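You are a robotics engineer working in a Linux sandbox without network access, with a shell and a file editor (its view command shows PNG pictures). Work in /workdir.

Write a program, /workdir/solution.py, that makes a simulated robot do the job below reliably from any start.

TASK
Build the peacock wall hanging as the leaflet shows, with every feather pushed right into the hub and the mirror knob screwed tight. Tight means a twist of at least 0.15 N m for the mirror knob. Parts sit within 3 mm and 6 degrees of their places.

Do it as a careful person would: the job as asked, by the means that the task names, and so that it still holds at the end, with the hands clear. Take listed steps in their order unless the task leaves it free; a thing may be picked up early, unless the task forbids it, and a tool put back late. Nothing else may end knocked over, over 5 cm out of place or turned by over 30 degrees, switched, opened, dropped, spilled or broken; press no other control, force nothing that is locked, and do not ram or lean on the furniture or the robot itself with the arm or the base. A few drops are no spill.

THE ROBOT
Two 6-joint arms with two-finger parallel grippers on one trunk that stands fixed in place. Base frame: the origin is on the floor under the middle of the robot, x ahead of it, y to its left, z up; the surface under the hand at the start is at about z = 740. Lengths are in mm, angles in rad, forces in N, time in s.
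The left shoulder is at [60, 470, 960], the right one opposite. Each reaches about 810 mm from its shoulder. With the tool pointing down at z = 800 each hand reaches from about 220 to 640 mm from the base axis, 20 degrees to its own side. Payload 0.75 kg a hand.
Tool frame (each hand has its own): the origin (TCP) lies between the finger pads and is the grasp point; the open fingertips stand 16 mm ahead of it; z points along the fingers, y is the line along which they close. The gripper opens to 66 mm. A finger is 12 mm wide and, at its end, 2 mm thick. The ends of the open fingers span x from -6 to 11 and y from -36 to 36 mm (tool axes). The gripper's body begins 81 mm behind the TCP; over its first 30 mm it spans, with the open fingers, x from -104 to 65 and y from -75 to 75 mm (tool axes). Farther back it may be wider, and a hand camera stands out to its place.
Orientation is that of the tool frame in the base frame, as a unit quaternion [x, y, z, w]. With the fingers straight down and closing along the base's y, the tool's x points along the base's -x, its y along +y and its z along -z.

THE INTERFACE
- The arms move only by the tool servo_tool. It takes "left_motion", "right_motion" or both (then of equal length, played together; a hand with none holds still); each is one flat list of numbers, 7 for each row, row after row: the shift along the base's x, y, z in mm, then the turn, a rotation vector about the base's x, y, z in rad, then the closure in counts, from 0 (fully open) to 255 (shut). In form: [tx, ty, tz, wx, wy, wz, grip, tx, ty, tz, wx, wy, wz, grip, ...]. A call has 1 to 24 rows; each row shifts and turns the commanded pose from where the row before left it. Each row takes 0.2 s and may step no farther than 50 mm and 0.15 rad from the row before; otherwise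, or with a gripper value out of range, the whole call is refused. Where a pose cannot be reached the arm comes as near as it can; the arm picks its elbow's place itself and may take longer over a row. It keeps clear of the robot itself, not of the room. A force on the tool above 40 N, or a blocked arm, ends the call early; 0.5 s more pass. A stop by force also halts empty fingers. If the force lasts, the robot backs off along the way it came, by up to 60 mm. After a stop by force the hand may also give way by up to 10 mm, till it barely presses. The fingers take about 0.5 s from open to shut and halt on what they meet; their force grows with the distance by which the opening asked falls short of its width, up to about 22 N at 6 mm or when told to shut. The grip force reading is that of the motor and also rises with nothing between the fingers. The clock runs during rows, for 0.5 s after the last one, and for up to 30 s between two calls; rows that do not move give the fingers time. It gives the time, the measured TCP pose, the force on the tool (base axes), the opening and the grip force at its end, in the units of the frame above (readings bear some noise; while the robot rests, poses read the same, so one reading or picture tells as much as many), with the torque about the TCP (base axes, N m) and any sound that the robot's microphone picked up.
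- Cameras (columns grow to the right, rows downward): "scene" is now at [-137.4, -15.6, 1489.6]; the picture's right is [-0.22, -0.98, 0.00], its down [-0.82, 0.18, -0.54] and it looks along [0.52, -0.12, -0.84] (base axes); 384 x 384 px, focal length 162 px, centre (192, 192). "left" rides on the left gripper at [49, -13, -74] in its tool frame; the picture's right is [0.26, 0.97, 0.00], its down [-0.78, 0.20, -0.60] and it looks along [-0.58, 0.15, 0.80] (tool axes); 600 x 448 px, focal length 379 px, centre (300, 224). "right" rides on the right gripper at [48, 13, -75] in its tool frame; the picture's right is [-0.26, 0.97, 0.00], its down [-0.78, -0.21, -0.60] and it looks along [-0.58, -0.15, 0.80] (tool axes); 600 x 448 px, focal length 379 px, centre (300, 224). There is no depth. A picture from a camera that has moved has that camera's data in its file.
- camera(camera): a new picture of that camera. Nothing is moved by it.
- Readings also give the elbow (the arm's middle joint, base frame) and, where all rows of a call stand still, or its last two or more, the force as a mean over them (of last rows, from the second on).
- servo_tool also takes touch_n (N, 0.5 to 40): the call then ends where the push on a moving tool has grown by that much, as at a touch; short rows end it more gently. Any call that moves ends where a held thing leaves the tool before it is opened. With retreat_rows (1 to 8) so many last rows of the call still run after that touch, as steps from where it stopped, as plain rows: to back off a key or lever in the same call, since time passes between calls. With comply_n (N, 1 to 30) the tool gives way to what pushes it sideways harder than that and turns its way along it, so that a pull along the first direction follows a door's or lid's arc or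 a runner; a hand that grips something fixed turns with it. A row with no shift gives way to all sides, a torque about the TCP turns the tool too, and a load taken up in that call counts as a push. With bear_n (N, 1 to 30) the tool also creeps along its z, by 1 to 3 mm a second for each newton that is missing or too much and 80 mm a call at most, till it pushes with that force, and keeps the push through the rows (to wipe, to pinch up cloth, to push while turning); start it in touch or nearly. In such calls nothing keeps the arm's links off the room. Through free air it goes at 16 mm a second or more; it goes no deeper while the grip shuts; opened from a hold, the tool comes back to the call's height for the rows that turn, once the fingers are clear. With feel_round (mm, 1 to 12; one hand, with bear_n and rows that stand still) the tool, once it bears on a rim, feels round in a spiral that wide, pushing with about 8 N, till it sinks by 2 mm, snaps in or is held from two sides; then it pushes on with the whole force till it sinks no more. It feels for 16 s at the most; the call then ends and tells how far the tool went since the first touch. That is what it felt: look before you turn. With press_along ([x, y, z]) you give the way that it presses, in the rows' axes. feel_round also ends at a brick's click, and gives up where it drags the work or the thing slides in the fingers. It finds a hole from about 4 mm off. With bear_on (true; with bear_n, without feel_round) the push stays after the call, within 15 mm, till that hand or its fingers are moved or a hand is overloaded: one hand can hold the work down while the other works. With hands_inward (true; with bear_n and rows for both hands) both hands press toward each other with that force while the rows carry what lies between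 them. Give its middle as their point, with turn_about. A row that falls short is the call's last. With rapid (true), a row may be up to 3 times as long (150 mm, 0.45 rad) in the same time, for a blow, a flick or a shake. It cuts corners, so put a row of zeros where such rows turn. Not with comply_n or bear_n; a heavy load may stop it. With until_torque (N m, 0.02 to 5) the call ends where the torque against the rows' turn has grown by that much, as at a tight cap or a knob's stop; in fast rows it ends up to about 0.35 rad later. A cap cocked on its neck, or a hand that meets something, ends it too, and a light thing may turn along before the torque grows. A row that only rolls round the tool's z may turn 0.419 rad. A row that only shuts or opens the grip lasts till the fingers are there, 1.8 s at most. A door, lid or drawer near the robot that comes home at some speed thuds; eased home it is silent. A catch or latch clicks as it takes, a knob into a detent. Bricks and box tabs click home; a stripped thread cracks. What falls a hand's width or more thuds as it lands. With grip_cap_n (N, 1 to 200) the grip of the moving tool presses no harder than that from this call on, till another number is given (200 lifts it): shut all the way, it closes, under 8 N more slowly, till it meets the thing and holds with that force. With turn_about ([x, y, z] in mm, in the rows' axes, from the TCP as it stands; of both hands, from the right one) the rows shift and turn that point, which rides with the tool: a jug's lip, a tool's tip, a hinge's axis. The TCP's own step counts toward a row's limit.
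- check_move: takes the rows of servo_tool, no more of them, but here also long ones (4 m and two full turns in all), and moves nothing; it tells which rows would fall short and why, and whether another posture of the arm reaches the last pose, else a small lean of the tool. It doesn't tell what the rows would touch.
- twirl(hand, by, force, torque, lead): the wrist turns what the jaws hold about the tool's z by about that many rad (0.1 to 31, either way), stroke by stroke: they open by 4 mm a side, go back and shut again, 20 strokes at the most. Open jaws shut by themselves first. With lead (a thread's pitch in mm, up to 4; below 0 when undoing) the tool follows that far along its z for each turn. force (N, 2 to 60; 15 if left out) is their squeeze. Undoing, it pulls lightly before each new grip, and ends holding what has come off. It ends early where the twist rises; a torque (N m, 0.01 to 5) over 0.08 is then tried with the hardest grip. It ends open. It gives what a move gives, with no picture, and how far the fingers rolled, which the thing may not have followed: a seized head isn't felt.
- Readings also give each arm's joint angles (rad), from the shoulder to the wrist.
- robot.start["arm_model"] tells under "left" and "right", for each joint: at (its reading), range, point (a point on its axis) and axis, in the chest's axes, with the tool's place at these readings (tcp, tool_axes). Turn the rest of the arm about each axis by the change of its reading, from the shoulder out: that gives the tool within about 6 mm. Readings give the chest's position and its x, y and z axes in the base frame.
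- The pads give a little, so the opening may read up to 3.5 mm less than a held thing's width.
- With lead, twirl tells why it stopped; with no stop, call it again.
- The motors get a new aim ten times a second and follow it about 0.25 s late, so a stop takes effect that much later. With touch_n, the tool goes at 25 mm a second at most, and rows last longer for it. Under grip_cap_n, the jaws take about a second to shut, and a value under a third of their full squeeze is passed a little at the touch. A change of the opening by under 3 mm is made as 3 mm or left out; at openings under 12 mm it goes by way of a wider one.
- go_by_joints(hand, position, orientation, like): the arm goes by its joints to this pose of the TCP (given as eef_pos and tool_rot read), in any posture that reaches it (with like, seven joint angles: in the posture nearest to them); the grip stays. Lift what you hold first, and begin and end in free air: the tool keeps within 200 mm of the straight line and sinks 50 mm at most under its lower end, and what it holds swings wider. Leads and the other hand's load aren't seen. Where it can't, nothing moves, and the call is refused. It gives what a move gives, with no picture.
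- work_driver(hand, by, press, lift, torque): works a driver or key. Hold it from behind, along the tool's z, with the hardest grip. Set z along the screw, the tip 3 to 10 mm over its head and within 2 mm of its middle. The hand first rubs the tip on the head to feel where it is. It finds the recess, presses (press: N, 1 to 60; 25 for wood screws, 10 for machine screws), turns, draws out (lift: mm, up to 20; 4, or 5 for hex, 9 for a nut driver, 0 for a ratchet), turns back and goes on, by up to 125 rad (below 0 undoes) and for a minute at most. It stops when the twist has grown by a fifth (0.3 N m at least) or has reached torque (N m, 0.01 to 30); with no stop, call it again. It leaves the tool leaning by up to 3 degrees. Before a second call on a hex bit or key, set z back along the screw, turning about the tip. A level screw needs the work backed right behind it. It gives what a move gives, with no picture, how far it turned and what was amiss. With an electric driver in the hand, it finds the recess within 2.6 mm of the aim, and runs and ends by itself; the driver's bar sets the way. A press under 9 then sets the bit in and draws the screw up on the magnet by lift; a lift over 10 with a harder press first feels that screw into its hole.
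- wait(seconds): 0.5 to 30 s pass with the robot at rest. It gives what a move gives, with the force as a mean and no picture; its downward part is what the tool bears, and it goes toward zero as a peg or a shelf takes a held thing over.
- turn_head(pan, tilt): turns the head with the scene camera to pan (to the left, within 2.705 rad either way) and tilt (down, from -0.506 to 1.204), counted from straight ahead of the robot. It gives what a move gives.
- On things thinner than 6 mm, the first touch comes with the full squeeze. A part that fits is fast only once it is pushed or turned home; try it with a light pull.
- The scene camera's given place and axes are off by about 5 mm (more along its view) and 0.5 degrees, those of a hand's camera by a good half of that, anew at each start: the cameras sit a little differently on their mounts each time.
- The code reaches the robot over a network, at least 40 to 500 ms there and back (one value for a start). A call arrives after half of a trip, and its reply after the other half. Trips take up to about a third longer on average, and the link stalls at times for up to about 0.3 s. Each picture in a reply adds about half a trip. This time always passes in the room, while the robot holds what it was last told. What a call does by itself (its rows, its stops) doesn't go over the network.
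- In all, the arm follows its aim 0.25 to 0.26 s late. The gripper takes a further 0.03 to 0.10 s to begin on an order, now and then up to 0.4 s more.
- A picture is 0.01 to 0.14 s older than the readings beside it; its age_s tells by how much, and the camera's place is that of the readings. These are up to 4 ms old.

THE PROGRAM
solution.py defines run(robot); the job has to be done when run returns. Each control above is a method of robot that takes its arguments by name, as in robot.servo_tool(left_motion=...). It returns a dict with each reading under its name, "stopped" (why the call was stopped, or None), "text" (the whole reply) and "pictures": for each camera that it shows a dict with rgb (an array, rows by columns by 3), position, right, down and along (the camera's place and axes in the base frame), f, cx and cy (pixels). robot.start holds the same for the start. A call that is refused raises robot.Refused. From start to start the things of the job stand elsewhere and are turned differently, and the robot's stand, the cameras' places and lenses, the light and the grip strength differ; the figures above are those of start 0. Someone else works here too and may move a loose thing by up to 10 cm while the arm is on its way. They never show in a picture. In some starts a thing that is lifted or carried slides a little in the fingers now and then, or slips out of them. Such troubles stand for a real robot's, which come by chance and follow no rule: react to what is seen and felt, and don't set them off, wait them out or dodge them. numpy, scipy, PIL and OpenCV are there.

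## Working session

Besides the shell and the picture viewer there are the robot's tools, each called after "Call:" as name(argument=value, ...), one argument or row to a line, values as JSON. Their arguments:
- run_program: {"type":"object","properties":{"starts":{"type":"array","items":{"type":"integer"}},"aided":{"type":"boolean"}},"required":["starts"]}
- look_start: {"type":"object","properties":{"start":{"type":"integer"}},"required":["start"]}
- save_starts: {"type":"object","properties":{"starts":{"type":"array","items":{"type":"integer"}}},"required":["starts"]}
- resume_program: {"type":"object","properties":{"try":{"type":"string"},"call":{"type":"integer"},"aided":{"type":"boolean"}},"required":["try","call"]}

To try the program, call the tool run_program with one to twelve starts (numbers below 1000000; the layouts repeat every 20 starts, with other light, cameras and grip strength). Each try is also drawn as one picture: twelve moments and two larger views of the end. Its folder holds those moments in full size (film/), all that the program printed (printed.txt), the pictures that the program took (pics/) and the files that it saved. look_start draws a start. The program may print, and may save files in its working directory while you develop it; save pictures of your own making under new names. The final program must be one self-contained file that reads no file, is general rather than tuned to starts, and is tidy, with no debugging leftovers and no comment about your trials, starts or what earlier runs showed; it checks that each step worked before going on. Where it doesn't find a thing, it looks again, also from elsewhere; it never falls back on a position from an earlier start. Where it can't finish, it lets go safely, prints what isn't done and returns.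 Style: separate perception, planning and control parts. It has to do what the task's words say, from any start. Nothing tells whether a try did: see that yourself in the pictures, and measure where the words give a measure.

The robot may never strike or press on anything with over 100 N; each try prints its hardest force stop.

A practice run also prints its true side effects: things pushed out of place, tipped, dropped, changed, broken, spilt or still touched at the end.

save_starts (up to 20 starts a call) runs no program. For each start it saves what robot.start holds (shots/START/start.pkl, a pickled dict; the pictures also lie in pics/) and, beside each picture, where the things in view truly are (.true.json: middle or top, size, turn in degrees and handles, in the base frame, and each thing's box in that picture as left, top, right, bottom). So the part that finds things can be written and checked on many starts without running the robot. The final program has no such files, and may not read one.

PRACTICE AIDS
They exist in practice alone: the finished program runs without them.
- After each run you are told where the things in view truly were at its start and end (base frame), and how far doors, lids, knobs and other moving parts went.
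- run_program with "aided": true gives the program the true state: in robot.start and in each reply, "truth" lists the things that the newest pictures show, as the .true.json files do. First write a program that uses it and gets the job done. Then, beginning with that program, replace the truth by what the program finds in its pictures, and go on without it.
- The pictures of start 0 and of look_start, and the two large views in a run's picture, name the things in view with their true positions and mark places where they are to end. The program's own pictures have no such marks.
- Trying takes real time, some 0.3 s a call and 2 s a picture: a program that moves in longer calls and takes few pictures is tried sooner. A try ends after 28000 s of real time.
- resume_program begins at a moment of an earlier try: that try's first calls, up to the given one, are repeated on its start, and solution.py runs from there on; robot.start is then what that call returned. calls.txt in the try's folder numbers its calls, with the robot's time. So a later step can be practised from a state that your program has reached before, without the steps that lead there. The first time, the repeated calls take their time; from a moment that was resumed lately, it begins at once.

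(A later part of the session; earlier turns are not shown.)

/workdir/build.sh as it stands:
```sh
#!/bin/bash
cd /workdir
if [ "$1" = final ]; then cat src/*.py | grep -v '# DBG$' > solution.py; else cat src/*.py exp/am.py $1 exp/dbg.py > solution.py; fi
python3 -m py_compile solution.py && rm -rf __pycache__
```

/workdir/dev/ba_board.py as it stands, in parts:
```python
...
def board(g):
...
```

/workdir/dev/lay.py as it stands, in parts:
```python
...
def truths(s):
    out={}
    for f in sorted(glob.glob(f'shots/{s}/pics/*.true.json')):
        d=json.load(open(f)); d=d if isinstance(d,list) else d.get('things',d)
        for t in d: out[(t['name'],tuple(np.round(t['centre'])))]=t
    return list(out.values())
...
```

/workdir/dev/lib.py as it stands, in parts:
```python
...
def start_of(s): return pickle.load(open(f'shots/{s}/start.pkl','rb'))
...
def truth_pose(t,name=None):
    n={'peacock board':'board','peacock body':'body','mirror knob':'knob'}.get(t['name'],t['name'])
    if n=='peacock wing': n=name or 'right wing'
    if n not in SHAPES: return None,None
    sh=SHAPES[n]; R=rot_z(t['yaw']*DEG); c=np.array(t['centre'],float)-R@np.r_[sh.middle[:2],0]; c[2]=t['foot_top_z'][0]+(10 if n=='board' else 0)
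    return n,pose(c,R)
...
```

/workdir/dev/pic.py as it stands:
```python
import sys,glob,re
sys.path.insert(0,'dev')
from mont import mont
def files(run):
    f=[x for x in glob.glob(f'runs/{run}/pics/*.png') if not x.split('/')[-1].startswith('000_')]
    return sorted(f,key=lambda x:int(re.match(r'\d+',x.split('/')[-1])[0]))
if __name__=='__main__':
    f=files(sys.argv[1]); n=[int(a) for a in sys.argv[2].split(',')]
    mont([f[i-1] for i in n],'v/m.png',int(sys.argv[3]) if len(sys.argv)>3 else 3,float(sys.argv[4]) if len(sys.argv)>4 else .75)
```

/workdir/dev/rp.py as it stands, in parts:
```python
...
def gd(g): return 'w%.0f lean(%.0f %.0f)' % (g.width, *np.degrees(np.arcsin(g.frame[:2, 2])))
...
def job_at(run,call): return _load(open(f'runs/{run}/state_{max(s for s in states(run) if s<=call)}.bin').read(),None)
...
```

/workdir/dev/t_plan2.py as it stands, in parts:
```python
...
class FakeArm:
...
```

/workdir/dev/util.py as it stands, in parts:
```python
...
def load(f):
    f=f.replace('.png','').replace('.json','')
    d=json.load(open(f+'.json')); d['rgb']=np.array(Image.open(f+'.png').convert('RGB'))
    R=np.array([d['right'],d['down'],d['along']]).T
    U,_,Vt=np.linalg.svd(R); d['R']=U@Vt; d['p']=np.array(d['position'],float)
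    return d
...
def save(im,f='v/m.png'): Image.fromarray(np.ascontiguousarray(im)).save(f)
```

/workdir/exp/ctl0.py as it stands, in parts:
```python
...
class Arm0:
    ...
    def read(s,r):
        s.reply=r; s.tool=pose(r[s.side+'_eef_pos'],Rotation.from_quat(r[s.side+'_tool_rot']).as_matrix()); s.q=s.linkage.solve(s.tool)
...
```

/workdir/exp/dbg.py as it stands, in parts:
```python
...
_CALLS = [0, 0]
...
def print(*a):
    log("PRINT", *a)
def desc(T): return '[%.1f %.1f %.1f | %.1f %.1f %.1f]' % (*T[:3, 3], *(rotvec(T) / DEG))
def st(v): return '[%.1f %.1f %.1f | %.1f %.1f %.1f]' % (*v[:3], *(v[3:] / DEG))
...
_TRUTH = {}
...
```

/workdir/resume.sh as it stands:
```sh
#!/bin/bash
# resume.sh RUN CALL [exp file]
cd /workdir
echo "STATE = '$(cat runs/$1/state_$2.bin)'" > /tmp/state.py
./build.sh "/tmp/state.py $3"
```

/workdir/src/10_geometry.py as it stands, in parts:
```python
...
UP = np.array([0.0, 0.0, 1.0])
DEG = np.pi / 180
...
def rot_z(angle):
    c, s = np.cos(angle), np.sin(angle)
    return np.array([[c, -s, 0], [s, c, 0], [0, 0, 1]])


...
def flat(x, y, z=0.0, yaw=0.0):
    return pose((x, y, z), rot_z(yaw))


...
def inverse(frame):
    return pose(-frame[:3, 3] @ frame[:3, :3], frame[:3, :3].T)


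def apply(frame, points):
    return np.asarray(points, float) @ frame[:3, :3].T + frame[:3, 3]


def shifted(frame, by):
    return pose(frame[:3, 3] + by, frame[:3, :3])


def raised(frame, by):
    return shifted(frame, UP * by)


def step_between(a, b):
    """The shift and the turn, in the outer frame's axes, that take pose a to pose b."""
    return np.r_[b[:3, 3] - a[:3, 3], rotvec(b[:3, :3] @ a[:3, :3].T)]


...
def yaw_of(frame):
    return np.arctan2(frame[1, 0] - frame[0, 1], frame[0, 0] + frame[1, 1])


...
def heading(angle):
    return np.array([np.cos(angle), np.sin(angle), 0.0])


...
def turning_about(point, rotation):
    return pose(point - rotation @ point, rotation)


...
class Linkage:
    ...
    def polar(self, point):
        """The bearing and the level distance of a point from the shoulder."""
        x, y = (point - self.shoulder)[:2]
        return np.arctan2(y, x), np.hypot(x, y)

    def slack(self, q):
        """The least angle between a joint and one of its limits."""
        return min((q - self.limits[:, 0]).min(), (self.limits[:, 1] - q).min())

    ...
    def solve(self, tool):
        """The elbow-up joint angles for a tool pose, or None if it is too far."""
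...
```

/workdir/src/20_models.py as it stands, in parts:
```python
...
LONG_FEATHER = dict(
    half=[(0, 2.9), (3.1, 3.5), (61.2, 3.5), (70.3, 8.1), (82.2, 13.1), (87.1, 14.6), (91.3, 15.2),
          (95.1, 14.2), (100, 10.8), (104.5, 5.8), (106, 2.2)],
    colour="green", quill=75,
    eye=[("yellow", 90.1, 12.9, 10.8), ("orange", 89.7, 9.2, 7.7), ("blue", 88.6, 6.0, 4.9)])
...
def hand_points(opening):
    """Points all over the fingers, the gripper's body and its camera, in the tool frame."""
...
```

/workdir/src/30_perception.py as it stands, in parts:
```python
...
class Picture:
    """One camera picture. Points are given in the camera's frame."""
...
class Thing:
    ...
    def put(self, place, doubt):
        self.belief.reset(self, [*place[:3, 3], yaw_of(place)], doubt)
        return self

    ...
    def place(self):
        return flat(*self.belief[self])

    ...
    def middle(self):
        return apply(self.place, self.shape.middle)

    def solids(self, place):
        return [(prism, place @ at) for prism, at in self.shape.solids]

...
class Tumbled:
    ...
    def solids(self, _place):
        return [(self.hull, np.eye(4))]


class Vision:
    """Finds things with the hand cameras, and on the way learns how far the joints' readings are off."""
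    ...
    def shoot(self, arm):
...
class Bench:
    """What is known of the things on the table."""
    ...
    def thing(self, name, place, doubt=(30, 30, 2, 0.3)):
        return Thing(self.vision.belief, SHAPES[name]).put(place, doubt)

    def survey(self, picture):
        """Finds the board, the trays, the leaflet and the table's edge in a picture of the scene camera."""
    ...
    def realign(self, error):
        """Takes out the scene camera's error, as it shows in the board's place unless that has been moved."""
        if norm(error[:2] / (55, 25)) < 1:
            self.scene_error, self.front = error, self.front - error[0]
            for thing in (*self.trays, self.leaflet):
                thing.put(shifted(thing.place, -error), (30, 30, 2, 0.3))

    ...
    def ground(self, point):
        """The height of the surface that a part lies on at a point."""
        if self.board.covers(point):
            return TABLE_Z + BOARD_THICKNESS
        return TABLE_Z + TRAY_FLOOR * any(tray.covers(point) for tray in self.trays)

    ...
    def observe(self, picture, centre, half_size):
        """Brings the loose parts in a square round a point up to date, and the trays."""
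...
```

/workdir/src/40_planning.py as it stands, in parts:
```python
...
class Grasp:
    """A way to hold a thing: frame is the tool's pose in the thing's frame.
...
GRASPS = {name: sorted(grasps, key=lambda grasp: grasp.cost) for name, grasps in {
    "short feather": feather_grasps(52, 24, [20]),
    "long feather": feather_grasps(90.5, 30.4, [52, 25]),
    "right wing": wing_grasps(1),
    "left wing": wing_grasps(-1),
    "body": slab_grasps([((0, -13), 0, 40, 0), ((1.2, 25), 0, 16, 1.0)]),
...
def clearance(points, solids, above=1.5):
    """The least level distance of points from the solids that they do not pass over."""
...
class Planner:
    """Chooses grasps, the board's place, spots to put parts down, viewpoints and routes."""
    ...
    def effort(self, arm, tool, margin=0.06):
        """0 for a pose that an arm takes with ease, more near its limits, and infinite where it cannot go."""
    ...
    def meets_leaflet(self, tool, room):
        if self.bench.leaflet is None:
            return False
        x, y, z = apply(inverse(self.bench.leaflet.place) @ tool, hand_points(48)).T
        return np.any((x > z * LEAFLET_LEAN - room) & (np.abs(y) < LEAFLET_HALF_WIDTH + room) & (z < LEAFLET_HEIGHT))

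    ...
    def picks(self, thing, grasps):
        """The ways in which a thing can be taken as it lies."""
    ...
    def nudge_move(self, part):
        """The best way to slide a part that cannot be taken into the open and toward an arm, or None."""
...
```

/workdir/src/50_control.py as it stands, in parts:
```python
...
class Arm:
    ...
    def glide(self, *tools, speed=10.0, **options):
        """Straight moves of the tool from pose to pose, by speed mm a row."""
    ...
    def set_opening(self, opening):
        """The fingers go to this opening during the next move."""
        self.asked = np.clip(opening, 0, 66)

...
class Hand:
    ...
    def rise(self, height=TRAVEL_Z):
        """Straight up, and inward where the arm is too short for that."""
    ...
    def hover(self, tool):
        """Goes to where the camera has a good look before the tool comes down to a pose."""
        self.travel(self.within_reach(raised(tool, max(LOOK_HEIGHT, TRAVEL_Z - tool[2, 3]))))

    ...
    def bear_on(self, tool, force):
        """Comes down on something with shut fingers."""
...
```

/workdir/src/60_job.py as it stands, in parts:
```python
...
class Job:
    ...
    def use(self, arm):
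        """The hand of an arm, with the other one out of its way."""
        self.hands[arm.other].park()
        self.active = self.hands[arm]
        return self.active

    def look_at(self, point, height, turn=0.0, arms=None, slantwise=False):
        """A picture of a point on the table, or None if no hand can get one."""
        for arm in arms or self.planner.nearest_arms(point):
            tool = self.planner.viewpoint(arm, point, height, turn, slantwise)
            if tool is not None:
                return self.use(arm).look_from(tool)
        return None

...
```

```bash
cd /workdir && cat > /tmp/a1.py <<'E'
exec(open('dev/rp.py').read())
job=job_at('066_start8806',450)
b,pl=job.bench,job.planner
print('leaflet',desc(b.leaflet.place),'board',desc(b.board.place),'front',b.front)
for p in b.loose: print(p.shape.name,desc(p.place),p.tumbled)
part=[p for p in b.loose if p.middle[0]>700][0]
arm=pl.arms[0]
print(arm.linkage.hand, arm.linkage.shoulder, arm.linkage.polar(part.middle))
from collections import Counter
c=Counter()
for g in GRASPS['long feather']:
    tool=part.place@g.frame
    j=arm.linkage.solve(tool)
    if j is None: c['nosolve']+=1; continue
    j=j-arm.offsets
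    why=[]
    if arm.linkage.slack(j)<=0.03: why.append('slack')
    if j[2]<0.45: why.append('j2')
    if j[4]<0.3: why.append('j4')
    if abs(j[3])>1.5: why.append('j3')
    if pl.meets_leaflet(tool,27): why.append('leaf')
    c[tuple(why)]+=1
    if g.width==7 and len(why)<=1: print(gd(g),g.frame[:3,3].round(),j.round(2),why)
print(c)
E
python3 /tmp/a1.py; sed -n 60,190p src/10_geometry.py
```

```text
leaflet [699.3 110.2 740.0 | 0.0 0.0 2.0] board [409.0 189.4 751.7 | -0.0 -0.0 -159.2] front 286.27822233917715
right wing [550.8 -240.8 744.6 | 0.0 0.0 79.5] False
knob [470.1 -290.5 744.9 | -0.0 -0.0 -164.6] False
body [558.6 -294.1 745.0 | -0.0 -0.0 -92.2] False
left wing [518.0 -150.2 744.8 | 0.0 0.0 -63.8] False
long feather [717.6 331.5 740.1 | 0.0 0.0 52.2] False
199.74939299031675 [ 60.  470.1 960. ] (np.float64(-0.13931036255700746), np.float64(696.8244254863993))
w7 lean(9 -24) [20.  5. 20.] [ 0.15  1.18  0.66  0.08  0.86 -2.06] ['leaf']
w7 lean(18 -24) [45.  5. 20.] [ 0.16  1.18  0.69 -0.12  0.75 -1.98] ['leaf']
w7 lean(18 -24) [18.  5. 20.] [ 0.2   1.11  0.83 -0.16  0.68 -1.91] ['leaf']
w7 lean(18 -24) [24.  5. 22.] [ 0.19  1.12  0.8  -0.15  0.69  1.21] ['leaf']
w7 lean(27 -24) [43.  5. 19.] [ 0.21  1.13  0.84 -0.43  0.6  -1.75] ['leaf']
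w7 lean(27 -24) [49.  5. 22.] [ 0.2   1.14  0.82 -0.41  0.61  1.36] ['leaf']
w7 lean(27 -24) [16.  5. 19.] [ 0.25  1.08  0.95 -0.5   0.57 -1.64] ['leaf']
w7 lean(27 -24) [22.  5. 22.] [ 0.24  1.08  0.93 -0.48  0.58  1.47] ['leaf']
w7 lean(38 -24) [42.  5. 17.] [ 0.26  1.13  0.94 -0.92  0.54 -1.35] ['leaf']
w7 lean(38 -24) [47.  5. 22.] [ 0.25  1.12  0.93 -0.9   0.54  1.76] ['leaf']
w7 lean(38 -24) [15.  5. 17.] [ 0.31  1.09  1.03 -0.99  0.55 -1.24] ['leaf']
w7 lean(38 -24) [20.  5. 22.] [ 0.3   1.08  1.02 -0.97  0.55  1.87] ['leaf']
Counter({'nosolve': 285, ('leaf',): 12, ('slack', 'leaf'): 7, ('slack', 'j2', 'leaf'): 2})
    """A tool that points down, its camera looking toward yaw."""
    return pose(position, rot_z(yaw) * (-1, 1, -1))


def inverse(frame):
    return pose(-frame[:3, 3] @ frame[:3, :3], frame[:3, :3].T)


def apply(frame, points):
    return np.asarray(points, float) @ frame[:3, :3].T + frame[:3, 3]


def shifted(frame, by):
    return pose(frame[:3, 3] + by, frame[:3, :3])


def raised(frame, by):
    return shifted(frame, UP * by)


def step_between(a, b):
    """The shift and the turn, in the outer frame's axes, that take pose a to pose b."""
    return np.r_[b[:3, 3] - a[:3, 3], rotvec(b[:3, :3] @ a[:3, :3].T)]


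def stepped(frame, step):
    return pose(frame[:3, 3] + step[:3], rot(step[3:]) @ frame[:3, :3])


def yaw_of(frame):
    return np.arctan2(frame[1, 0] - frame[0, 1], frame[0, 0] + frame[1, 1])


def wrap(angle):
    return (angle + np.pi) % (2 * np.pi) - np.pi


def heading(angle):
    return np.array([np.cos(angle), np.sin(angle), 0.0])


def norm(vector):
    return float(np.linalg.norm(vector))


def unit(vector):
    return vector / np.linalg.norm(vector, axis=-1, keepdims=True)


def swing(a, b):
    """The least rotation that takes direction a to direction b."""
    axis = np.cross(a, b)
    return rot(axis / (norm(axis) + 1e-12) * np.arctan2(norm(axis), a @ b))


def turning_about(point, rotation):
    return pose(point - rotation @ point, rotation)


def nearest_rotation(matrix):
    u, _, vt = np.linalg.svd(matrix)
    return u @ vt


def derivative(function, at):
    value = function(at)
    return np.stack([(function(at + step) - value) / 1e-5 for step in 1e-5 * np.eye(len(at))], 1)


def joints_of(seven):
    """The six real joints out of the seven that the readings list."""
    return np.asarray(seven, float)[[0, 1, 3, 4, 5, 6]]


class Linkage:
    """Kinematics of one arm: waist, shoulder, elbow and a spherical wrist."""

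    def __init__(self, start, side):
        model = start["arm_model"][side]
        points, at = joints_of(model["point"]), joints_of(model["at"])
        self.sense = np.sign(model["axis"][0][2])
        self.limits = joints_of(model["range"])
        self.shoulder = np.asarray(start["chest position"]) + points[1]
        self.upper = (points[2] - points[1]) @ rot_z(self.sense * at[0]) @ rot_y(at[1]) * [1, 0, 1]
        self.forearm = norm(points[4] - points[2])
        self.hand = norm(model["tcp"] - points[4])

    def polar(self, point):
        """The bearing and the level distance of a point from the shoulder."""
        x, y = (point - self.shoulder)[:2]
        return np.arctan2(y, x), np.hypot(x, y)

    def slack(self, q):
        """The least angle between a joint and one of its limits."""
        return min((q - self.limits[:, 0]).min(), (self.limits[:, 1] - q).min())

    def chain(self, q):
        """The tool's pose, and the places and axes of the joints."""
        waist = rot_z(self.sense * q[0])
        elbow = self.shoulder + waist @ rot_y(q[1]) @ self.upper
        forearm = waist @ rot_y(q[1] + q[2])
        wrist = elbow + forearm[:, 2] * self.forearm
        rolled = forearm @ rot_z(self.sense * q[3])
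        tool = rolled @ rot_y(q[4]) @ rot_z(self.sense * q[5])
        places = np.array([self.shoulder, self.shoulder, elbow, wrist, wrist, wrist])
        axes = np.array([UP * self.sense, waist[:, 1], waist[:, 1], forearm[:, 2] * self.sense,
                         rolled[:, 1], tool[:, 2] * self.sense])
        return pose(wrist + tool[:, 2] * self.hand, tool), places, axes

    def forward(self, q):
        return self.chain(q)[0]

    def jacobian(self, q):
        tool, places, axes = self.chain(q)
        return np.vstack([np.cross(axes, tool[:3, 3] - places).T, axes.T])

    def solve(self, tool):
        """The elbow-up joint angles for a tool pose, or None if it is too far."""
        x, y, z = tool[:3, 3] - tool[:3, 2] * self.hand - self.shoulder
        a, b, crank = norm(self.upper), self.forearm, np.arctan2(self.upper[0], self.upper[2])
        cosine = (x * x + y * y + z * z - a * a - b * b) / (2 * a * b)
        if abs(cosine) > 1:
            return None
        bend, bearing = np.arccos(cosine), np.arctan2(y, x)
        lift = np.arctan2(np.hypot(x, y), z) - np.arctan2(b * np.sin(bend), a + b * cosine)
        m = (rot_z(bearing) @ rot_y(lift + bend)).T @ tool[:3, :3]
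        return np.array([self.sense * bearing, lift - crank, bend + crank,
                         self.sense * np.arctan2(m[1, 2], m[0, 2]), np.arccos(np.clip(m[2, 2], -1, 1)),
                         self.sense * np.arctan2(m[2, 1], -m[2, 0])])
```

```bash
cd /workdir && ls runs/066_start8806/film; python3 -c "
from PIL import Image
import glob
f=sorted(glob.glob('runs/066_start8806/pics/*scene*.png'))
print(f)
im=Image.open(f[-1]); im=im.resize((768,768),Image.LANCZOS); im.save('v/m.png')"
```

```text
00_0s.png
01_36s.png
02_79s.png
03_140s.png
04_194s.png
05_270s.png
06_382s.png
07_527s.png
08_689s.png
09_852s.png
10_948s.png
11_1030s.png
['runs/066_start8806/pics/000_scene.png', 'runs/066_start8806/pics/009_scene.png', 'runs/066_start8806/pics/499_scene.png', 'runs/066_start8806/pics/505_scene.png', 'runs/066_start8806/pics/511_scene.png', 'runs/066_start8806/pics/517_scene.png', 'runs/066_start8806/pics/523_scene.png', 'runs/066_start8806/pics/529_scene.png']
```

View /workdir/v/m.png

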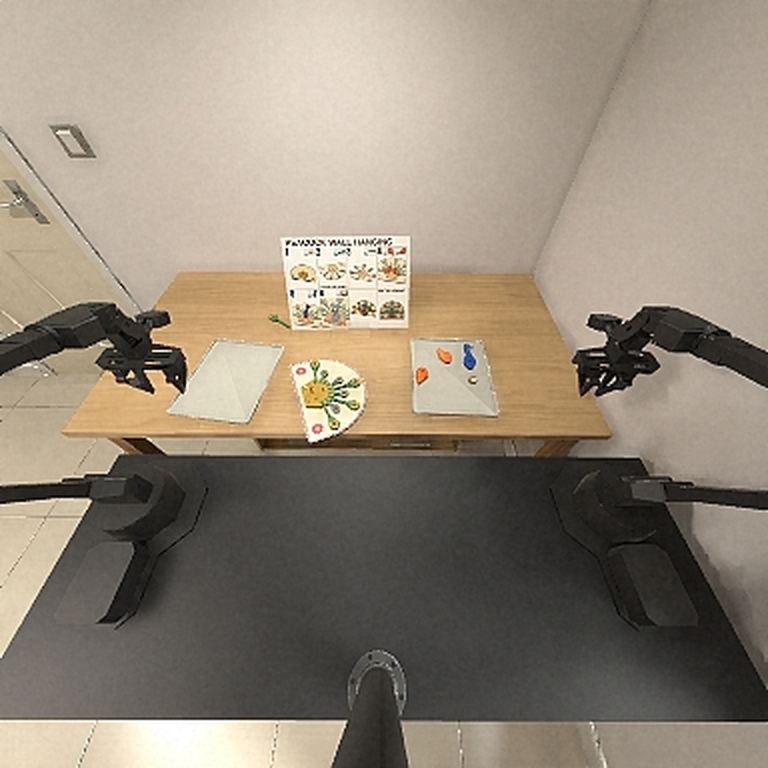

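```bash
cd /workdir && cat exp/dbg.py | head -120; cat > /tmp/a2.py <<'E'
exec(open('dev/rp.py').read())
job=job_at('066_start8806',450)
b,pl=job.bench,job.planner
part=[p for p in b.loose if p.middle[0]>700][0]
arm=pl.arms[0]
for x in (10,25,52,70,90):
  ok=[]
  for yaw in range(0,360,15):
    for pitch,roll in ((20,0),(30,0),(-30,0),(42,0),(-42,0),(0,30),(0,42)):
        g=Grasp((x,0),0,yaw,pitch=pitch,roll=roll,height=10)
        e=pl.effort(arm,part.place@g.frame)
        if e<np.inf: ok.append((yaw,pitch,roll,round(e,1)))
  print(x,ok)
E
python3 /tmp/a2.py
```

```text
import pickle, io, zlib, base64, time as _time
np.set_printoptions(precision=1, suppress=True, linewidth=190)
_LOG = []
_CALLS = [0, 0]
def log(*a):
    _LOG.append("%4d/%03d " % tuple(_CALLS) + " ".join(str(x) for x in a))
_print = print
def print(*a):
    log("PRINT", *a)
def desc(T): return '[%.1f %.1f %.1f | %.1f %.1f %.1f]' % (*T[:3, 3], *(rotvec(T) / DEG))
def st(v): return '[%.1f %.1f %.1f | %.1f %.1f %.1f]' % (*v[:3], *(v[3:] / DEG))
def gd(g): return 'w%.0f lean(%.0f %.0f)' % (g.width, *np.degrees(np.arcsin(g.frame[:2, 2])))
def sounds(a): return [l for l in a.reply['text'].split('\n') if any(w in l for w in ('sound', 'click', 'thud', 'heard', 'microphone', 'crack'))]
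class _Spy:
    def __init__(self, robot): self.r = robot; self.start = robot.start; self.Refused = robot.Refused; self.truth = None
    def __getattr__(self, name):
        def call(**k):
            if _CALLS[0] > globals().get("MAX_CALLS", 1600): raise KeyboardInterrupt
            reply = getattr(self.r, name)(**k); _CALLS[0] += 1
            if name == "camera": _CALLS[1] += 1
            if reply.get("truth") and name == "camera": _TRUTH[_CALLS[1]] = reply["truth"]
            return reply
        return call
_TRUTH = {}
_FOUND = []
def _trace():
    import traceback; return "\n".join(l for l in traceback.format_exc().split("\n") if "^^" not in l)[-330:]
def _names(robot):
    d = {"robot": robot}
    d.update({"c:" + k: v for k, v in globals().items() if isinstance(v, type) and v.__module__ == Job.__module__})
    d.update({"s:" + k: v for k, v in SHAPES.items()})
    d.update({"t:%d" % i: v for i, v in enumerate(SEATS)})
    d.update({"g:%s:%d" % (k, i): g for k, v in GRASPS.items() for i, g in enumerate(v)})
    return d
def _dump(job):
    ids = {id(v): k for k, v in _names(job.robot).items()}
    class P(pickle.Pickler):
        def persistent_id(self, o):
            if isinstance(o, Shape) and id(o) not in ids: return "s:board"
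            if isinstance(o, np.ndarray) and o.ndim == 3: return "none"
            return ids.get(id(o))
    f = io.BytesIO(); P(f).dump((job, _CALLS)); open("state_%d.bin" % _CALLS[0], "wb").write(base64.b64encode(zlib.compress(f.getvalue())))
def _load(text, robot):
    names = _names(robot)
    class U(pickle.Unpickler):
        def persistent_load(self, k): return names.get(k)
    job, calls = U(io.BytesIO(zlib.decompress(base64.b64decode(text)))).load()
    _CALLS[0] = calls[0]
    job.bench.mark(None, False)
    return job
_SHOTS = {}
_shoot = Vision.shoot
def _sh(self, arm):
    p = _shoot(self, arm); job = _JOB[0]; b = job.bench; h = job.hands[arm]
    _SHOTS[_CALLS[1]] = dict(call=_CALLS[0], side=arm.side, joints=p.joints, opening=arm.opening, camera=self.camera(p), mount=self.mounts[arm], offsets=arm.offsets,
        board=b.board and b.board.place, filled=[SEATS.index(s) for s in b.filled], load=h.load and h.load.shape.name, held=h.held, loose=[(t.shape.name, t.place) for t in b.loose], trays=[t.place for t in b.trays], leaflet=b.leaflet and b.leaflet.place)
    return p
Vision.shoot = _sh
_record = Bench.record
def _rec(self, picture, fit, place):
    part = _record(self, picture, fit, place); T = _TRUTH.get(_CALLS[1])
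    if T:
        key = part.shape.name.split()[-1] if "feather" not in part.shape.name else part.shape.name
        errs = [(norm((np.array(t["centre"]) - part.middle)[:2]), 0 if part.shape.round else abs(wrap(t["yaw"] * DEG - yaw_of(part.place))) / DEG) for t in T if key in t["name"] and "tray" not in t["name"]]
        if not any(e < 12 and a < 12 for e, a in errs): log("RETRY ghost", part.shape.name, "RETRY", fit.matched, fit.expected, round(fit.score, 2), desc(part.place), np.round(min(errs, default=(-1, -1))))
    return part
Bench.record = _rec
_JOB = [None]
_init = Job.__init__
def _in(self, robot): _JOB[0] = self; _init(self, robot)
Job.__init__ = _in
_advance = Job.advance
def _adv(self, seats):
    _dump(self); _advance(self, seats)
Job.advance = _adv
_run = run
def run(robot):
    robot.start.setdefault('arm_model', AM)
    t0, c0 = _time.time(), _time.process_time()
    try:
        if "STATE" in globals():
            job = _JOB[0] = _load(STATE, _Spy(robot))
            try: globals().get("resumed", Job.build)(job)
            except Setback as e: print("Giving up:", e)
            if "resumed" not in globals(): job.withdraw(); job.report()
        else:
            _run(_Spy(robot))
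    except KeyboardInterrupt: log("PRINT too many calls")
    except Exception:
        import traceback; log("PRINT CRASH", "\n".join(l for l in traceback.format_exc().split("\n") if "^^" not in l)[-330:])
    open("log.txt", "w").write("\n".join(_LOG) + "\n")
    pickle.dump((_TRUTH, _SHOTS), open("truth.pkl", "wb")); pickle.dump(_FOUND, open("found.pkl", "wb"))
    from collections import Counter
    _print("\n".join(l.replace("PRINT ", "").replace("Setback: ", "")[:75] if "CRASH" not in l else l for l in _LOG if "PRINT" in l)[-700:])
    _print(dict(Counter(l.split("RETRY ")[1].strip() for l in _LOG if "RETRY" in l)), "moves", sum("MOVE" in l for l in _LOG), _CALLS, "real %.0f cpu %.0f" % (_time.time() - t0, _time.process_time() - c0))
10 []
25 []
52 [(180, 0, 42, np.float64(1.8))]
70 []
90 []
```

```bash
cd /workdir && cat > /tmp/a2.py <<'E'
exec(open('dev/rp.py').read())
job=job_at('066_start8806',450)
b,pl=job.bench,job.planner
part=[p for p in b.loose if p.middle[0]>700][0]
arm=pl.arms[0]
leaf=b.leaflet
def room(tool):
    b.leaflet=leaf
    r=next((r for r in range(60) if pl.meets_leaflet(tool,r)),60); b.leaflet=None
    return r
for x in (10,25,52,70,90):
  ok=[]
  for yaw in range(0,360,15):
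    for pitch,roll in ((20,0),(30,0),(-30,0),(42,0),(-42,0),(0,30),(0,42)):
        g=Grasp((x,0),0,yaw,pitch=pitch,roll=roll,height=10); t=part.place@g.frame
        r=room(t); e=pl.effort(arm,t)
        if e<np.inf: ok.append((r,yaw,pitch,roll,round(float(e),1)))
  print(x,sorted(ok)[::-1][:5])
ok=[]
for g in GRASPS['long feather']:
    t=part.place@g.frame; r=room(t); e=pl.effort(arm,t)
    if e<np.inf: ok.append((r,gd(g),g.frame[0,3].round(),round(float(e),1)))
print(sorted(ok)[::-1][:6])
E
python3 /tmp/a2.py; python3 - <<'E'
import json,glob
for f in sorted(glob.glob('/workdir/shots/6/pics/*scene*.true.json')+glob.glob('/workdir/shots/6/*scene*.true.json')):
    for t in json.load(open(f)):
        print({k:v for k,v in t.items() if k in('name','centre','size','yaw')})
E
```

```text
10 [(4, 195, 0, 42, 0.0), (1, 225, 0, 42, 0.0), (1, 180, 0, 42, 0.0), (0, 330, -30, 0, 2.8), (0, 330, -42, 0, 0.0)]
25 [(14, 195, 0, 42, 0.0), (13, 180, 0, 42, 0.0), (7, 270, -42, 0, 0.0), (5, 90, 42, 0, 0.0), (3, 270, -30, 0, 3.6)]
52 [(28, 180, 0, 42, 1.8), (27, 270, -42, 0, 0.6), (18, 195, 0, 42, 0.0), (15, 285, -42, 0, 0.0), (11, 90, 42, 0, 1.4)]
70 [(10, 285, -42, 0, 0.0), (7, 195, 0, 42, 0.0), (0, 315, -42, 0, 0.0), (0, 225, 0, 42, 0.0), (0, 210, 0, 42, 0.0)]
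90 [(16, 285, -42, 0, 2.8), (11, 210, 0, 42, 0.2), (3, 225, 0, 42, 0.8), (3, 120, 42, 0, 0.4), (0, 315, -42, 0, 0.7)]
[(0, 'w7 lean(9 -24)', np.float64(20.0), 3.6), (0, 'w7 lean(38 -24)', np.float64(47.0), 0.0), (0, 'w7 lean(38 -24)', np.float64(42.0), 0.0), (0, 'w7 lean(38 -24)', np.float64(20.0), 0.0), (0, 'w7 lean(38 -24)', np.float64(15.0), 0.0), (0, 'w7 lean(27 -24)', np.float64(49.0), 0.1)]Traceback (most recent call last):
  File "<stdin>", line 4, in <module>
AttributeError: 'str' object has no attribute 'items'
```

```bash
cd /workdir && cat > /tmp/x.py <<'E'
def resumed(job):
    b,pl=job.bench,job.planner
    arm=pl.arms[0]; hand=job.use(arm)
    def truth():
        p=job.look_at(part.middle,150)
        b.observe(p,part.middle,130)
        print([ (t['centre'],t['yaw']) for t in _TRUTH[_CALLS[1]] if t['name']=='long feather' and t['centre'][0]>560])
    part=[p for p in b.loose if p.middle[0]>700][0]
    for (yaw,pitch,roll,force) in ((270,-42,0,2.0),(180,0,42,2.0),(270,-42,0,4.0),(180,0,42,4.0)):
        part=[p for p in b.loose if p.shape.name=='long feather'][0]
        g=Grasp((52,0),0,yaw,pitch=pitch,roll=roll,height=10-abs(roll)/20)
        t=part.place@g.frame
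        hand.arm.set_opening(66); hand.hover(t); b.observe(job.vision.shoot(arm),part.middle,130)
        t=part.place@g.frame
        hand.bear_on(t,force)
        shift=-heading(arm.linkage.polar(part.middle)[0])*30
        arm.glide(raised(shifted(t,shift),-2),speed=3,force=-UP*force)
        print('moved',st(step_between(t,arm.tool)))
        hand.rise()
        truth()
E
./resume.sh 066_start8806 450 /tmp/x.py
```

```text
(no output)
```

Call:
resume_program(
  try="066_start8806",
  call=450,
  aided=true,
)

```text
start 8806: the program ran to its end; ended at 949 s after 39 calls; force stops 0; side effects: none; picture: runs/067_start8806/film.png
truly, at the start (base frame, mm): peacock board middle [502.0, 119.0, 766.0], turned -164.0 degrees; long feather middle [365.0, 491.0, 750.0], turned -98.0 degrees; short feather middle [403.0, -134.0, 750.0], turned -2.0 degrees; long feather middle [422.0, 483.0, 750.0], turned -98.0 degrees; short feather middle [400.0, -190.0, 750.0], turned -2.0 degrees; long feather middle [479.0, 475.0, 750.0], turned -98.0 degrees; short feather middle [398.0, -246.0, 750.0], turned -2.0 degrees; long feather middle [537.0, 467.0, 750.0], turned -98.0 degrees; short feather middle [396.0, -302.0, 750.0], turned -2.0 degrees; long feather middle [707.0, 431.0, 745.0], turned 45.0 degrees; peacock wing middle [489.0, -127.0, 750.0], turned -64.0 degrees; peacock wing middle [573.0, -210.0, 750.0], turned 80.0 degrees; peacock body middle [573.0, -292.0, 750.0], turned -92.0 degrees; peacock piece tray middle [499.0, -222.0, 746.0], turned -92.0 degrees; long feather tray middle [479.0, 475.0, 746.0], turned -98.0 degrees
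truly, at the end (base frame, mm): peacock board middle [426.0, 149.0, 766.0], turned -159.0 degrees; long feather middle [382.0, 111.0, 755.0], turned -109.0 degrees; long feather middle [441.0, 112.0, 755.0], turned -68.0 degrees; long feather middle [337.0, 147.0, 755.0], turned -149.0 degrees; long feather middle [755.0, 375.0, 745.0], turned 53.0 degrees; peacock wing middle [490.0, -127.0, 750.0], turned -64.0 degrees; peacock wing middle [573.0, -210.0, 750.0], turned 80.0 degrees; peacock body middle [573.0, -292.0, 750.0], turned -92.0 degrees; long feather tray middle [479.0, 475.0, 746.0], turned -98.0 degrees; peacock leaflet middle [808.0, 117.0, 873.0], turned -88.0 degrees; peacock piece tray middle [499.0, -222.0, 746.0], turned -92.0 degrees
 456/001 moved [-31.2 6.7 -8.3 | 0.4 0.4 0.1]
 460/002 [([752.0, 376.0, 745.0], 53.0)]
 466/003 moved [-31.7 6.0 -9.9 | 0.4 0.6 -0.1]
 469/004 [([752.0, 376.0, 745.0], 53.0)]
 476/005 moved [-31.8 9.1 -8.8 | 0.1 0.2 0.4]
 480/006 [([756.0, 375.0, 745.0], 53.0)]
 486/007 moved [-32.6 7.2 -9.8 | 0.3 1.0 0.1]
 489/008 [([755.0, 375.0, 745.0], 53.0)]
{} moves 0 [489, 8] real 66 cpu 4
```

```bash
cd /workdir && cat > /tmp/a2.py <<'E'
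exec(open('dev/rp.py').read())
job=job_at('066_start8806',450)
b,pl=job.bench,job.planner
part=[p for p in b.loose if p.middle[0]>700][0]
arm=pl.arms[0]
leaf=b.leaflet
def room(tool):
    b.leaflet=leaf
    r=next((r for r in range(-30,60) if pl.meets_leaflet(tool,r)),60); b.leaflet=None
    return r
for x in (25,40,52,62):
  ok=[]
  for yaw,turn,pitch,roll in product((0,180),(0,-15,15,-30,30,-45,45),(0,-10,10,-20,20,-30,30,-42,42),(0,-12,12,-24,24,-34,34)):
        g=Grasp((x,0),7,yaw,turn=turn,pitch=pitch,roll=roll); t=part.place@g.frame
        r=room(t); e=pl.effort(arm,t)
        low=apply(t,hand_points(20))[:,2].min()-740
        if e<np.inf and low>0: ok.append((r,yaw,turn,pitch,roll,round(float(e),1)))
  print(x,sorted(ok)[::-1][:6])
  print('   roll<=24',[o for o in sorted(ok)[::-1] if abs(o[4])<=24][:4])
print(LONG_FEATHER['half'])
E
python3 /tmp/a2.py; python3 - <<'E'
import json,glob
for f in sorted(glob.glob('/workdir/shots/6/**/*scene*.true.json',recursive=True)):
    d=json.load(open(f)); 
    print(str([t for t in (d['things'] if 'things' in d else d.values()) if 'leaf' in str(t)])[:600])
E
```

```text
25 [(17, 180, 45, -30, 24, 0.2), (16, 0, 45, 42, -24, 1.3), (13, 180, 15, -10, 34, 0.2), (13, 0, 15, 10, -34, 0.0), (10, 180, 0, 0, 34, 1.3), (6, 180, -45, 30, 34, 0.8)]
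   roll<=24 [(17, 180, 45, -30, 24, 0.2), (16, 0, 45, 42, -24, 1.3), (3, 180, -45, 42, 24, 0.0), (0, 180, -45, 30, 24, 0.0)]
40 [(14, 180, 30, -20, 34, 0.1), (14, 180, -30, 30, 34, 0.0), (12, 180, -45, 42, 24, 0.0), (12, 180, -45, 30, 24, 0.5), (12, 0, -45, -30, -24, 0.0), (11, 0, -15, -10, -34, 3.1)]
   roll<=24 [(12, 180, -45, 42, 24, 0.0), (12, 180, -45, 30, 24, 0.5), (12, 0, -45, -30, -24, 0.0), (6, 0, -30, -20, -24, 4.0)]
52 [(23, 180, -30, 30, 34, 0.0), (21, 180, 30, -20, 34, 2.4), (18, 180, -45, 42, 24, 0.0), (18, 0, -45, -30, -24, 1.6), (15, 180, 45, -20, 34, 0.0), (15, 180, -15, 20, 34, 0.0)]
   roll<=24 [(18, 180, -45, 42, 24, 0.0), (18, 0, -45, -30, -24, 1.6), (11, 180, -30, 30, 24, 0.0), (9, 0, -30, -30, -24, 0.0)]
62 [(29, 180, -30, 30, 34, 0.3), (24, 180, -45, 42, 24, 0.0), (23, 180, -15, 20, 34, 0.9), (17, 0, -15, -20, -34, 0.1), (16, 180, 45, -20, 34, 0.0), (15, 180, -15, 30, 34, 0.0)]
   roll<=24 [(24, 180, -45, 42, 24, 0.0), (12, 180, -30, 30, 24, 0.3), (12, 0, -30, -30, -24, 0.0), (3, 180, -45, 42, 12, 0.0)]
[(0, 2.9), (3.1, 3.5), (61.2, 3.5), (70.3, 8.1), (82.2, 13.1), (87.1, 14.6), (91.3, 15.2), (95.1, 14.2), (100, 10.8), (104.5, 5.8), (106, 2.2)]
[]
```

```bash
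cd /workdir && cat dev/t_plan2.py; cat dev/lib.py; ls dev
```

```text
import os
exec(open('dev/lay.py').read().split("if __name__")[0])
_put=Thing.put; Thing.put=lambda s,p,d=(1,1,1,.01): _put(s,p,d)
VERB=len(sys.argv)>2
def log(*a): print(*a) if VERB else None
class FakeArm:
    def __init__(s,S,side,R): s.side=side; s.linkage=Linkage(S,side); s.offsets=R.normal(size=6)*(.012,.01,.01,.03,.025,.035); s.joints=np.zeros(6)
for seed in eval(sys.argv[1]):
    s=seed%20; R=np.random.default_rng(seed)
    S=start_of(s); arms=[FakeArm(S,h,R) for h in('left','right')]; V=Vision(None,arms); B=Bench(V); t0=time.time()
    assert B.survey(Picture(S['pictures']['scene'])); wings=['right wing','left wing']; sv=B.board.middle
    for t in truths(s):
        if 'board' in t['name']: B.board.put(truth_pose(t)[1])
    B.realign((sv-B.board.middle)*(1,1,0))
    for t in truths(s):
        if 'tray' in t['name']: B.trays[0 if 'long' in t['name'] else 1].put(flat(*t['centre'][:2],740,t['yaw']*DEG+np.pi/2)); continue
        n,T=truth_pose(t,wings.pop() if 'wing' in t['name'] else None)
        if n!='board': B.loose.append(B.thing(n,T))
    if not B.parts(SHAPES['knob']): B.loose.append(B.thing('knob',shifted(B.parts(SHAPES['body'])[0].place,(-100,0,0))))
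    P=Planner(B,arms); out=[]; drags=8
    def jolt(sh,yaw,by=np.zeros(3)):
        old=B.board.place; B.board.put(shifted(old@flat(*R.normal(size=2)*sh,0,R.normal()*yaw*DEG),by))
        for p in B.loose:
            if p.place[2,3]>748: p.put(B.board.place@inverse(old)@p.place)
    def displace(p):
        for _ in range(50):
            T=shifted(p.place,heading(R.uniform(0,6.3))*R.uniform(40,100))@flat(0,0,0,R.normal()*0.5); rim=apply(T,p.shape.rim); lv=B.ground(rim[0])
            hi=[(a,f) for a,f in B.solids([p]) if f[2,3]+a.top>lv+3]
            if rim[:,0].min()>B.front-20 and rim[:,0].min()<max(720,apply(p.place,p.shape.rim)[:,0].min()) and abs(rim[:,1]).max()<620 and all(B.ground(q)==lv for q in rim) and lv<749 and clearance(rim-UP*50,hi)>4:
                p.put(flat(*T[:2,3],lv,yaw_of(T))); return
    for p in R.choice(B.loose,2): displace(p)
    steps=list(LEAFLET_STEPS.values())+['knob','refit','refit']
    for seats in steps:
        if seats=='knob':
            for it in range(6):
                if P.knob_plan(B.board.place): out.append('K'); jolt(8,4); break
                m=P.board_move([KNOB_SEAT])
                if m is None: out.append('STUCK-knob'); break
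                out.append('D'); jolt(2,1.5,(m.place-m.thing.place)[:3,3])
            continue
        if seats=='refit':
            seats=[SEATS[R.integers(9)]]; B.mark(seats[0],False); by=R.choice([3,8,22]); out.append('F%d+%d'%(SEATS.index(seats[0]),by))
            B.loose.append(B.thing(seats[0].shape.name,B.board.place@seats[0].before(by)))
        for it in range(25):
            op=[x for x in seats if x not in B.filled]
            if not op: break
            parts=[p for p in B.loose if any(p.shape is x.shape for x in op)]
            m=P.board_move(SEATS) if drags and not B.filled else None
            drags=drags-1 if m else 0
            m=m or (P.board_move(op) if P.overhang()>22 else None) or P.next_move(parts,op) or P.board_move(op,parts)
            if m is None or it==24:
                out.append('STUCK' if m is None else 'LOOP')
                print('  board',B.board.place[:3,3].round(),round(yaw_of(B.board.place)/DEG),'leaflet',B.leaflet.place[:3,3].round(),'front',round(B.front),[SEATS.index(x) for x in op],[(p.middle.round(),round(yaw_of(p.place)/DEG),len(P.picks(p,GRASPS[p.shape.name]))) for p in parts],P.board_cost(B.board.place,op))
                if VERB and os.path.exists('/tmp/dbg1.py'): exec(open('/tmp/dbg1.py').read())
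                for x in op: B.mark(x,True)
                for p in parts: B.loose.remove(p)
                break
            if m.thing is B.board: out.append('D%s%s'%(m.arm.side[0],(m.place-m.thing.place)[:2,3].round().astype(int).tolist())); jolt(3,1.5,(m.place-m.thing.place)[:3,3])
            elif m.seat:
                out.append('%s%.0f'%(m.arm.side[0],m.cost)); B.loose.remove(m.thing); B.mark(m.seat,True)
                jolt(1,0.5,-(B.board.place@m.seat.place)[:3,0]*R.uniform(0,4)*m.seat.slides)
            elif m.nudges: out.append('N%s'%(m.arm.side[0])); m.thing.put(m.place)
            else: out.append('R%s'%(m.arm.side[0])); m.thing.put(m.place@flat(*R.normal(size=2)*2,0,R.normal()*0.03))
        out.append('|')
    print(seed,' '.join(out).replace(', ',','),'oh%.0f'%P.overhang(),'%.0fs'%(time.time()-t0),flush=True)
import pickle,sys,json,glob,time
from PIL import Image
for _f in sorted(glob.glob('src/*.py')): exec(compile(open(_f).read(),_f,'exec'))
np.set_printoptions(precision=2, suppress=True, linewidth=190)
def loadpic(f):
    f=f.replace('.png','').replace('.json','')
    d=json.load(open(f+'.json')); d['rgb']=np.array(Image.open(f+'.png').convert('RGB')); return d
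def save(im,f='v/m.png'): Image.fromarray(np.ascontiguousarray(np.clip(im,0,255).astype(np.uint8))).save(f)
def start_of(s): return pickle.load(open(f'shots/{s}/start.pkl','rb'))
def draw(pic,items,s=1,mask=True):
    im=pic.rgb.copy()
    if mask:
        e=cv2.morphologyEx(pic.blocked,cv2.MORPH_GRADIENT,np.ones((2,2)))>0; im[e]=(0,255,255)
    im=cv2.resize(im,None,fx=s,fy=s,interpolation=cv2.INTER_CUBIC).clip(0,255).astype(np.uint8)
    for shape,frame in items:
        e=visible_edges(pic,shape,frame)
        for uv in pic.project(apply(frame,e['point'])): cv2.circle(im,tuple((uv*s*16-8).astype(int)),int(10+4*s),(255,0,255),-1,cv2.LINE_AA,4)
    return im
def tile(ims,c):
    ims=list(ims); h=max(i.shape[0] for i in ims); w=max(i.shape[1] for i in ims)
    ims=[np.pad(i,((0,h-i.shape[0]),(0,w-i.shape[1]),(0,0))) for i in ims]
    while len(ims)%c: ims.append(np.zeros_like(ims[0]))
    return np.vstack([np.hstack(ims[i:i+c]) for i in range(0,len(ims),c)])
def truth_pose(t,name=None):
    n={'peacock board':'board','peacock body':'body','mirror knob':'knob'}.get(t['name'],t['name'])
    if n=='peacock wing': n=name or 'right wing'
    if n not in SHAPES: return None,None
    sh=SHAPES[n]; R=rot_z(t['yaw']*DEG); c=np.array(t['centre'],float)-R@np.r_[sh.middle[:2],0]; c[2]=t['foot_top_z'][0]+(10 if n=='board' else 0)
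    return n,pose(c,R)
def mounts(S,h):
    pic=Picture(S['pictures'][h]); m=S['arm_model'][h]
    T=pose(S[h+'_eef_pos'],nearest_rotation(np.array(m['tool_axes']).T)); M=inverse(T)@pic.read_pose
    f=Fit(pic,fingertip_shape(66),lambda x:inverse(stepped(M,x)),np.diag([3,3,3,.004,.004,.004])**2*9,reaches=(36,28,20,12,8,5,3,2.5))
    return M,inverse(f.frame)
def blockf(pic,Mt,w):
    for sd in(1,-1): pic.block(apply(inverse(Mt),finger_corners(w,sd)))
_FOUND=[]; _CALLS=[0,0]
def log(*a): pass
def desc(T): return '[%.1f %.1f %.1f | %.1f %.1f %.1f]'%(*T[:3,3],*(rotvec(T)/DEG))
an_a.pkl
an_a.py
an_a2.py
an_a3.py
an_b.py
an_d.py
an_e.py
ba_board.py
ba_fing.py
ba_parts.py
base.py
board_ba.pkl
cols.py
e1.py
e2.py
e3.py
e4.py
ed.py
edge0.py
edge_t.py
keep.pkl
kin.py
kn.sh
kt.py
last.py
lay.py
lg.sh
lib.py
mont.py
mv.sh
off.py
parts.pkl
pic.py
picc.py
picn.py
rp.py
samples.py
t1.py
t2.py
t_cock.py
t_det.py
t_det2.py
t_edge.py
t_fing.py
t_found.py
t_front.py
t_kin.py
t_plan.py
t_plan2.py
t_scene.py
t_scene2.py
t_tray.py
t_tumble.py
util.py
ver.py
```

```bash
cd /workdir && cat > dev/t_far.py <<'E'
import os
exec(open('dev/t_plan2.py').read().split("for seed in")[0])
from collections import Counter
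tot=Counter()
for seed in eval(sys.argv[1]):
    s=seed%20; R=np.random.default_rng(seed)
    S=start_of(s); arms=[FakeArm(S,h,R) for h in('left','right')]; V=Vision(None,arms); B=Bench(V); t0=time.time()
    assert B.survey(Picture(S['pictures']['scene'])); wings=['right wing','left wing']; sv=B.board.middle
    for t in truths(s):
        if 'board' in t['name']: B.board.put(truth_pose(t)[1])
    B.realign((sv-B.board.middle)*(1,1,0))
    for t in truths(s):
        if 'tray' in t['name']: B.trays[0 if 'long' in t['name'] else 1].put(flat(*t['centre'][:2],740,t['yaw']*DEG+np.pi/2)); continue
        n,T=truth_pose(t,wings.pop() if 'wing' in t['name'] else None)
        if n!='board': B.loose.append(B.thing(n,T))
    P=Planner(B,arms); out=[]
    for p in list(B.loose):
        P0=p.place; d0=min(a.linkage.polar(p.middle)[1] for a in arms)
        if d0<520: continue
        for k in range(6):
            for _ in range(50):
                T=shifted(P0,heading(R.uniform(0,6.3))*R.uniform(40,100)); T=turning_about(apply(T,p.shape.middle),rot_z(R.normal()*0.2))@T
                rim=apply(T,p.shape.rim); lv=B.ground(rim[0])
                hi=[(a,f) for a,f in B.solids([p]) if f[2,3]+a.top>lv+3]
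                if rim[:,0].min()>B.front-20 and abs(rim[:,1]).max()<620 and all(B.ground(q)==lv for q in rim) and lv<749 and clearance(rim-UP*50,hi)>4: break
            else: continue
            p.put(flat(*T[:2,3],lv,yaw_of(T))); d=min(a.linkage.polar(p.middle)[1] for a in arms); m0=p.middle; y0=yaw_of(p.place); res=''
            for it in range(5):
                if any(P.picks(p,[g]) for g in GRASPS[p.shape.name]): res+='P'; break
                if hasattr(P,'any_picks') and P.any_picks(p): res+='F'; break
                m=P.nudge_move(p)
                if m is None: res+='X'; break
                res+='n'; p.put(m.place)
            tot[res]+=1
            if res!='P': out.append('%s %s %s yaw%d d%d leaf%s'%(res,p.shape.name,m0[:2].round().astype(int).tolist(),y0/DEG,d,apply(inverse(B.leaflet.place),m0)[:2].round().astype(int).tolist()))
        p.put(P0)
    print(seed,'; '.join(out),flush=True)
print(tot)
E
nproc; time python3 dev/t_far.py "range(20)"
```

```text
2
0 
1 
2 
3 
4 
5 
6 X long feather [756, 394] yaw51 d700 leaf[68, 263]; X long feather [740, 402] yaw67 d683 leaf[52, 271]; nP left wing [555, -71] yaw-66 d636 leaf[-148, -195]
7 nX long feather [760, 370] yaw-122 d706 leaf[53, 489]; X long feather [788, 321] yaw-154 d743 leaf[81, 440]; X long feather [787, 267] yaw-124 d754 leaf[80, 386]; nnnnn long feather [748, 381] yaw-113 d693 leaf[41, 500]
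8 
9 
10 
11 
12 X long feather [827, 310] yaw-137 d783 leaf[144, 361]; X long feather [824, 378] yaw-139 d770 leaf[144, 429]; X long feather [781, 294] yaw-154 d742 leaf[98, 347]; X long feather [758, 263] yaw-142 d728 leaf[74, 317]
13 
14 
15 X long feather [780, 420] yaw-81 d721 leaf[32, 316]; X long feather [771, 393] yaw-77 d715 leaf[25, 288]
16 X long feather [800, 437] yaw-123 d740 leaf[-4, 363]; X long feather [795, 448] yaw-133 d735 leaf[-12, 373]; X long feather [779, 444] yaw-114 d719 leaf[-26, 365]; X right wing [679, -170] yaw-74 d687 leaf[3, -256]
17 
18 X long feather [777, 361] yaw-88 d725 leaf[-19, 327]; X long feather [781, 424] yaw-107 d722 leaf[-28, 390]; nnX long feather [740, 389] yaw-101 d685 leaf[-60, 347]; nX long feather [741, 369] yaw-100 d688 leaf[-56, 328]
19 X long feather [814, 334] yaw126 d766 leaf[138, 370]; X long feather [802, 271] yaw132 d767 leaf[126, 307]; X long feather [772, 223] yaw130 d753 leaf[96, 259]
Counter({'P': 150, 'X': 19, 'nX': 2, 'nP': 1, 'nnnnn': 1, 'nnX': 1})
real	0m38.322s
user	0m39.653s
sys	0m0.441s
```

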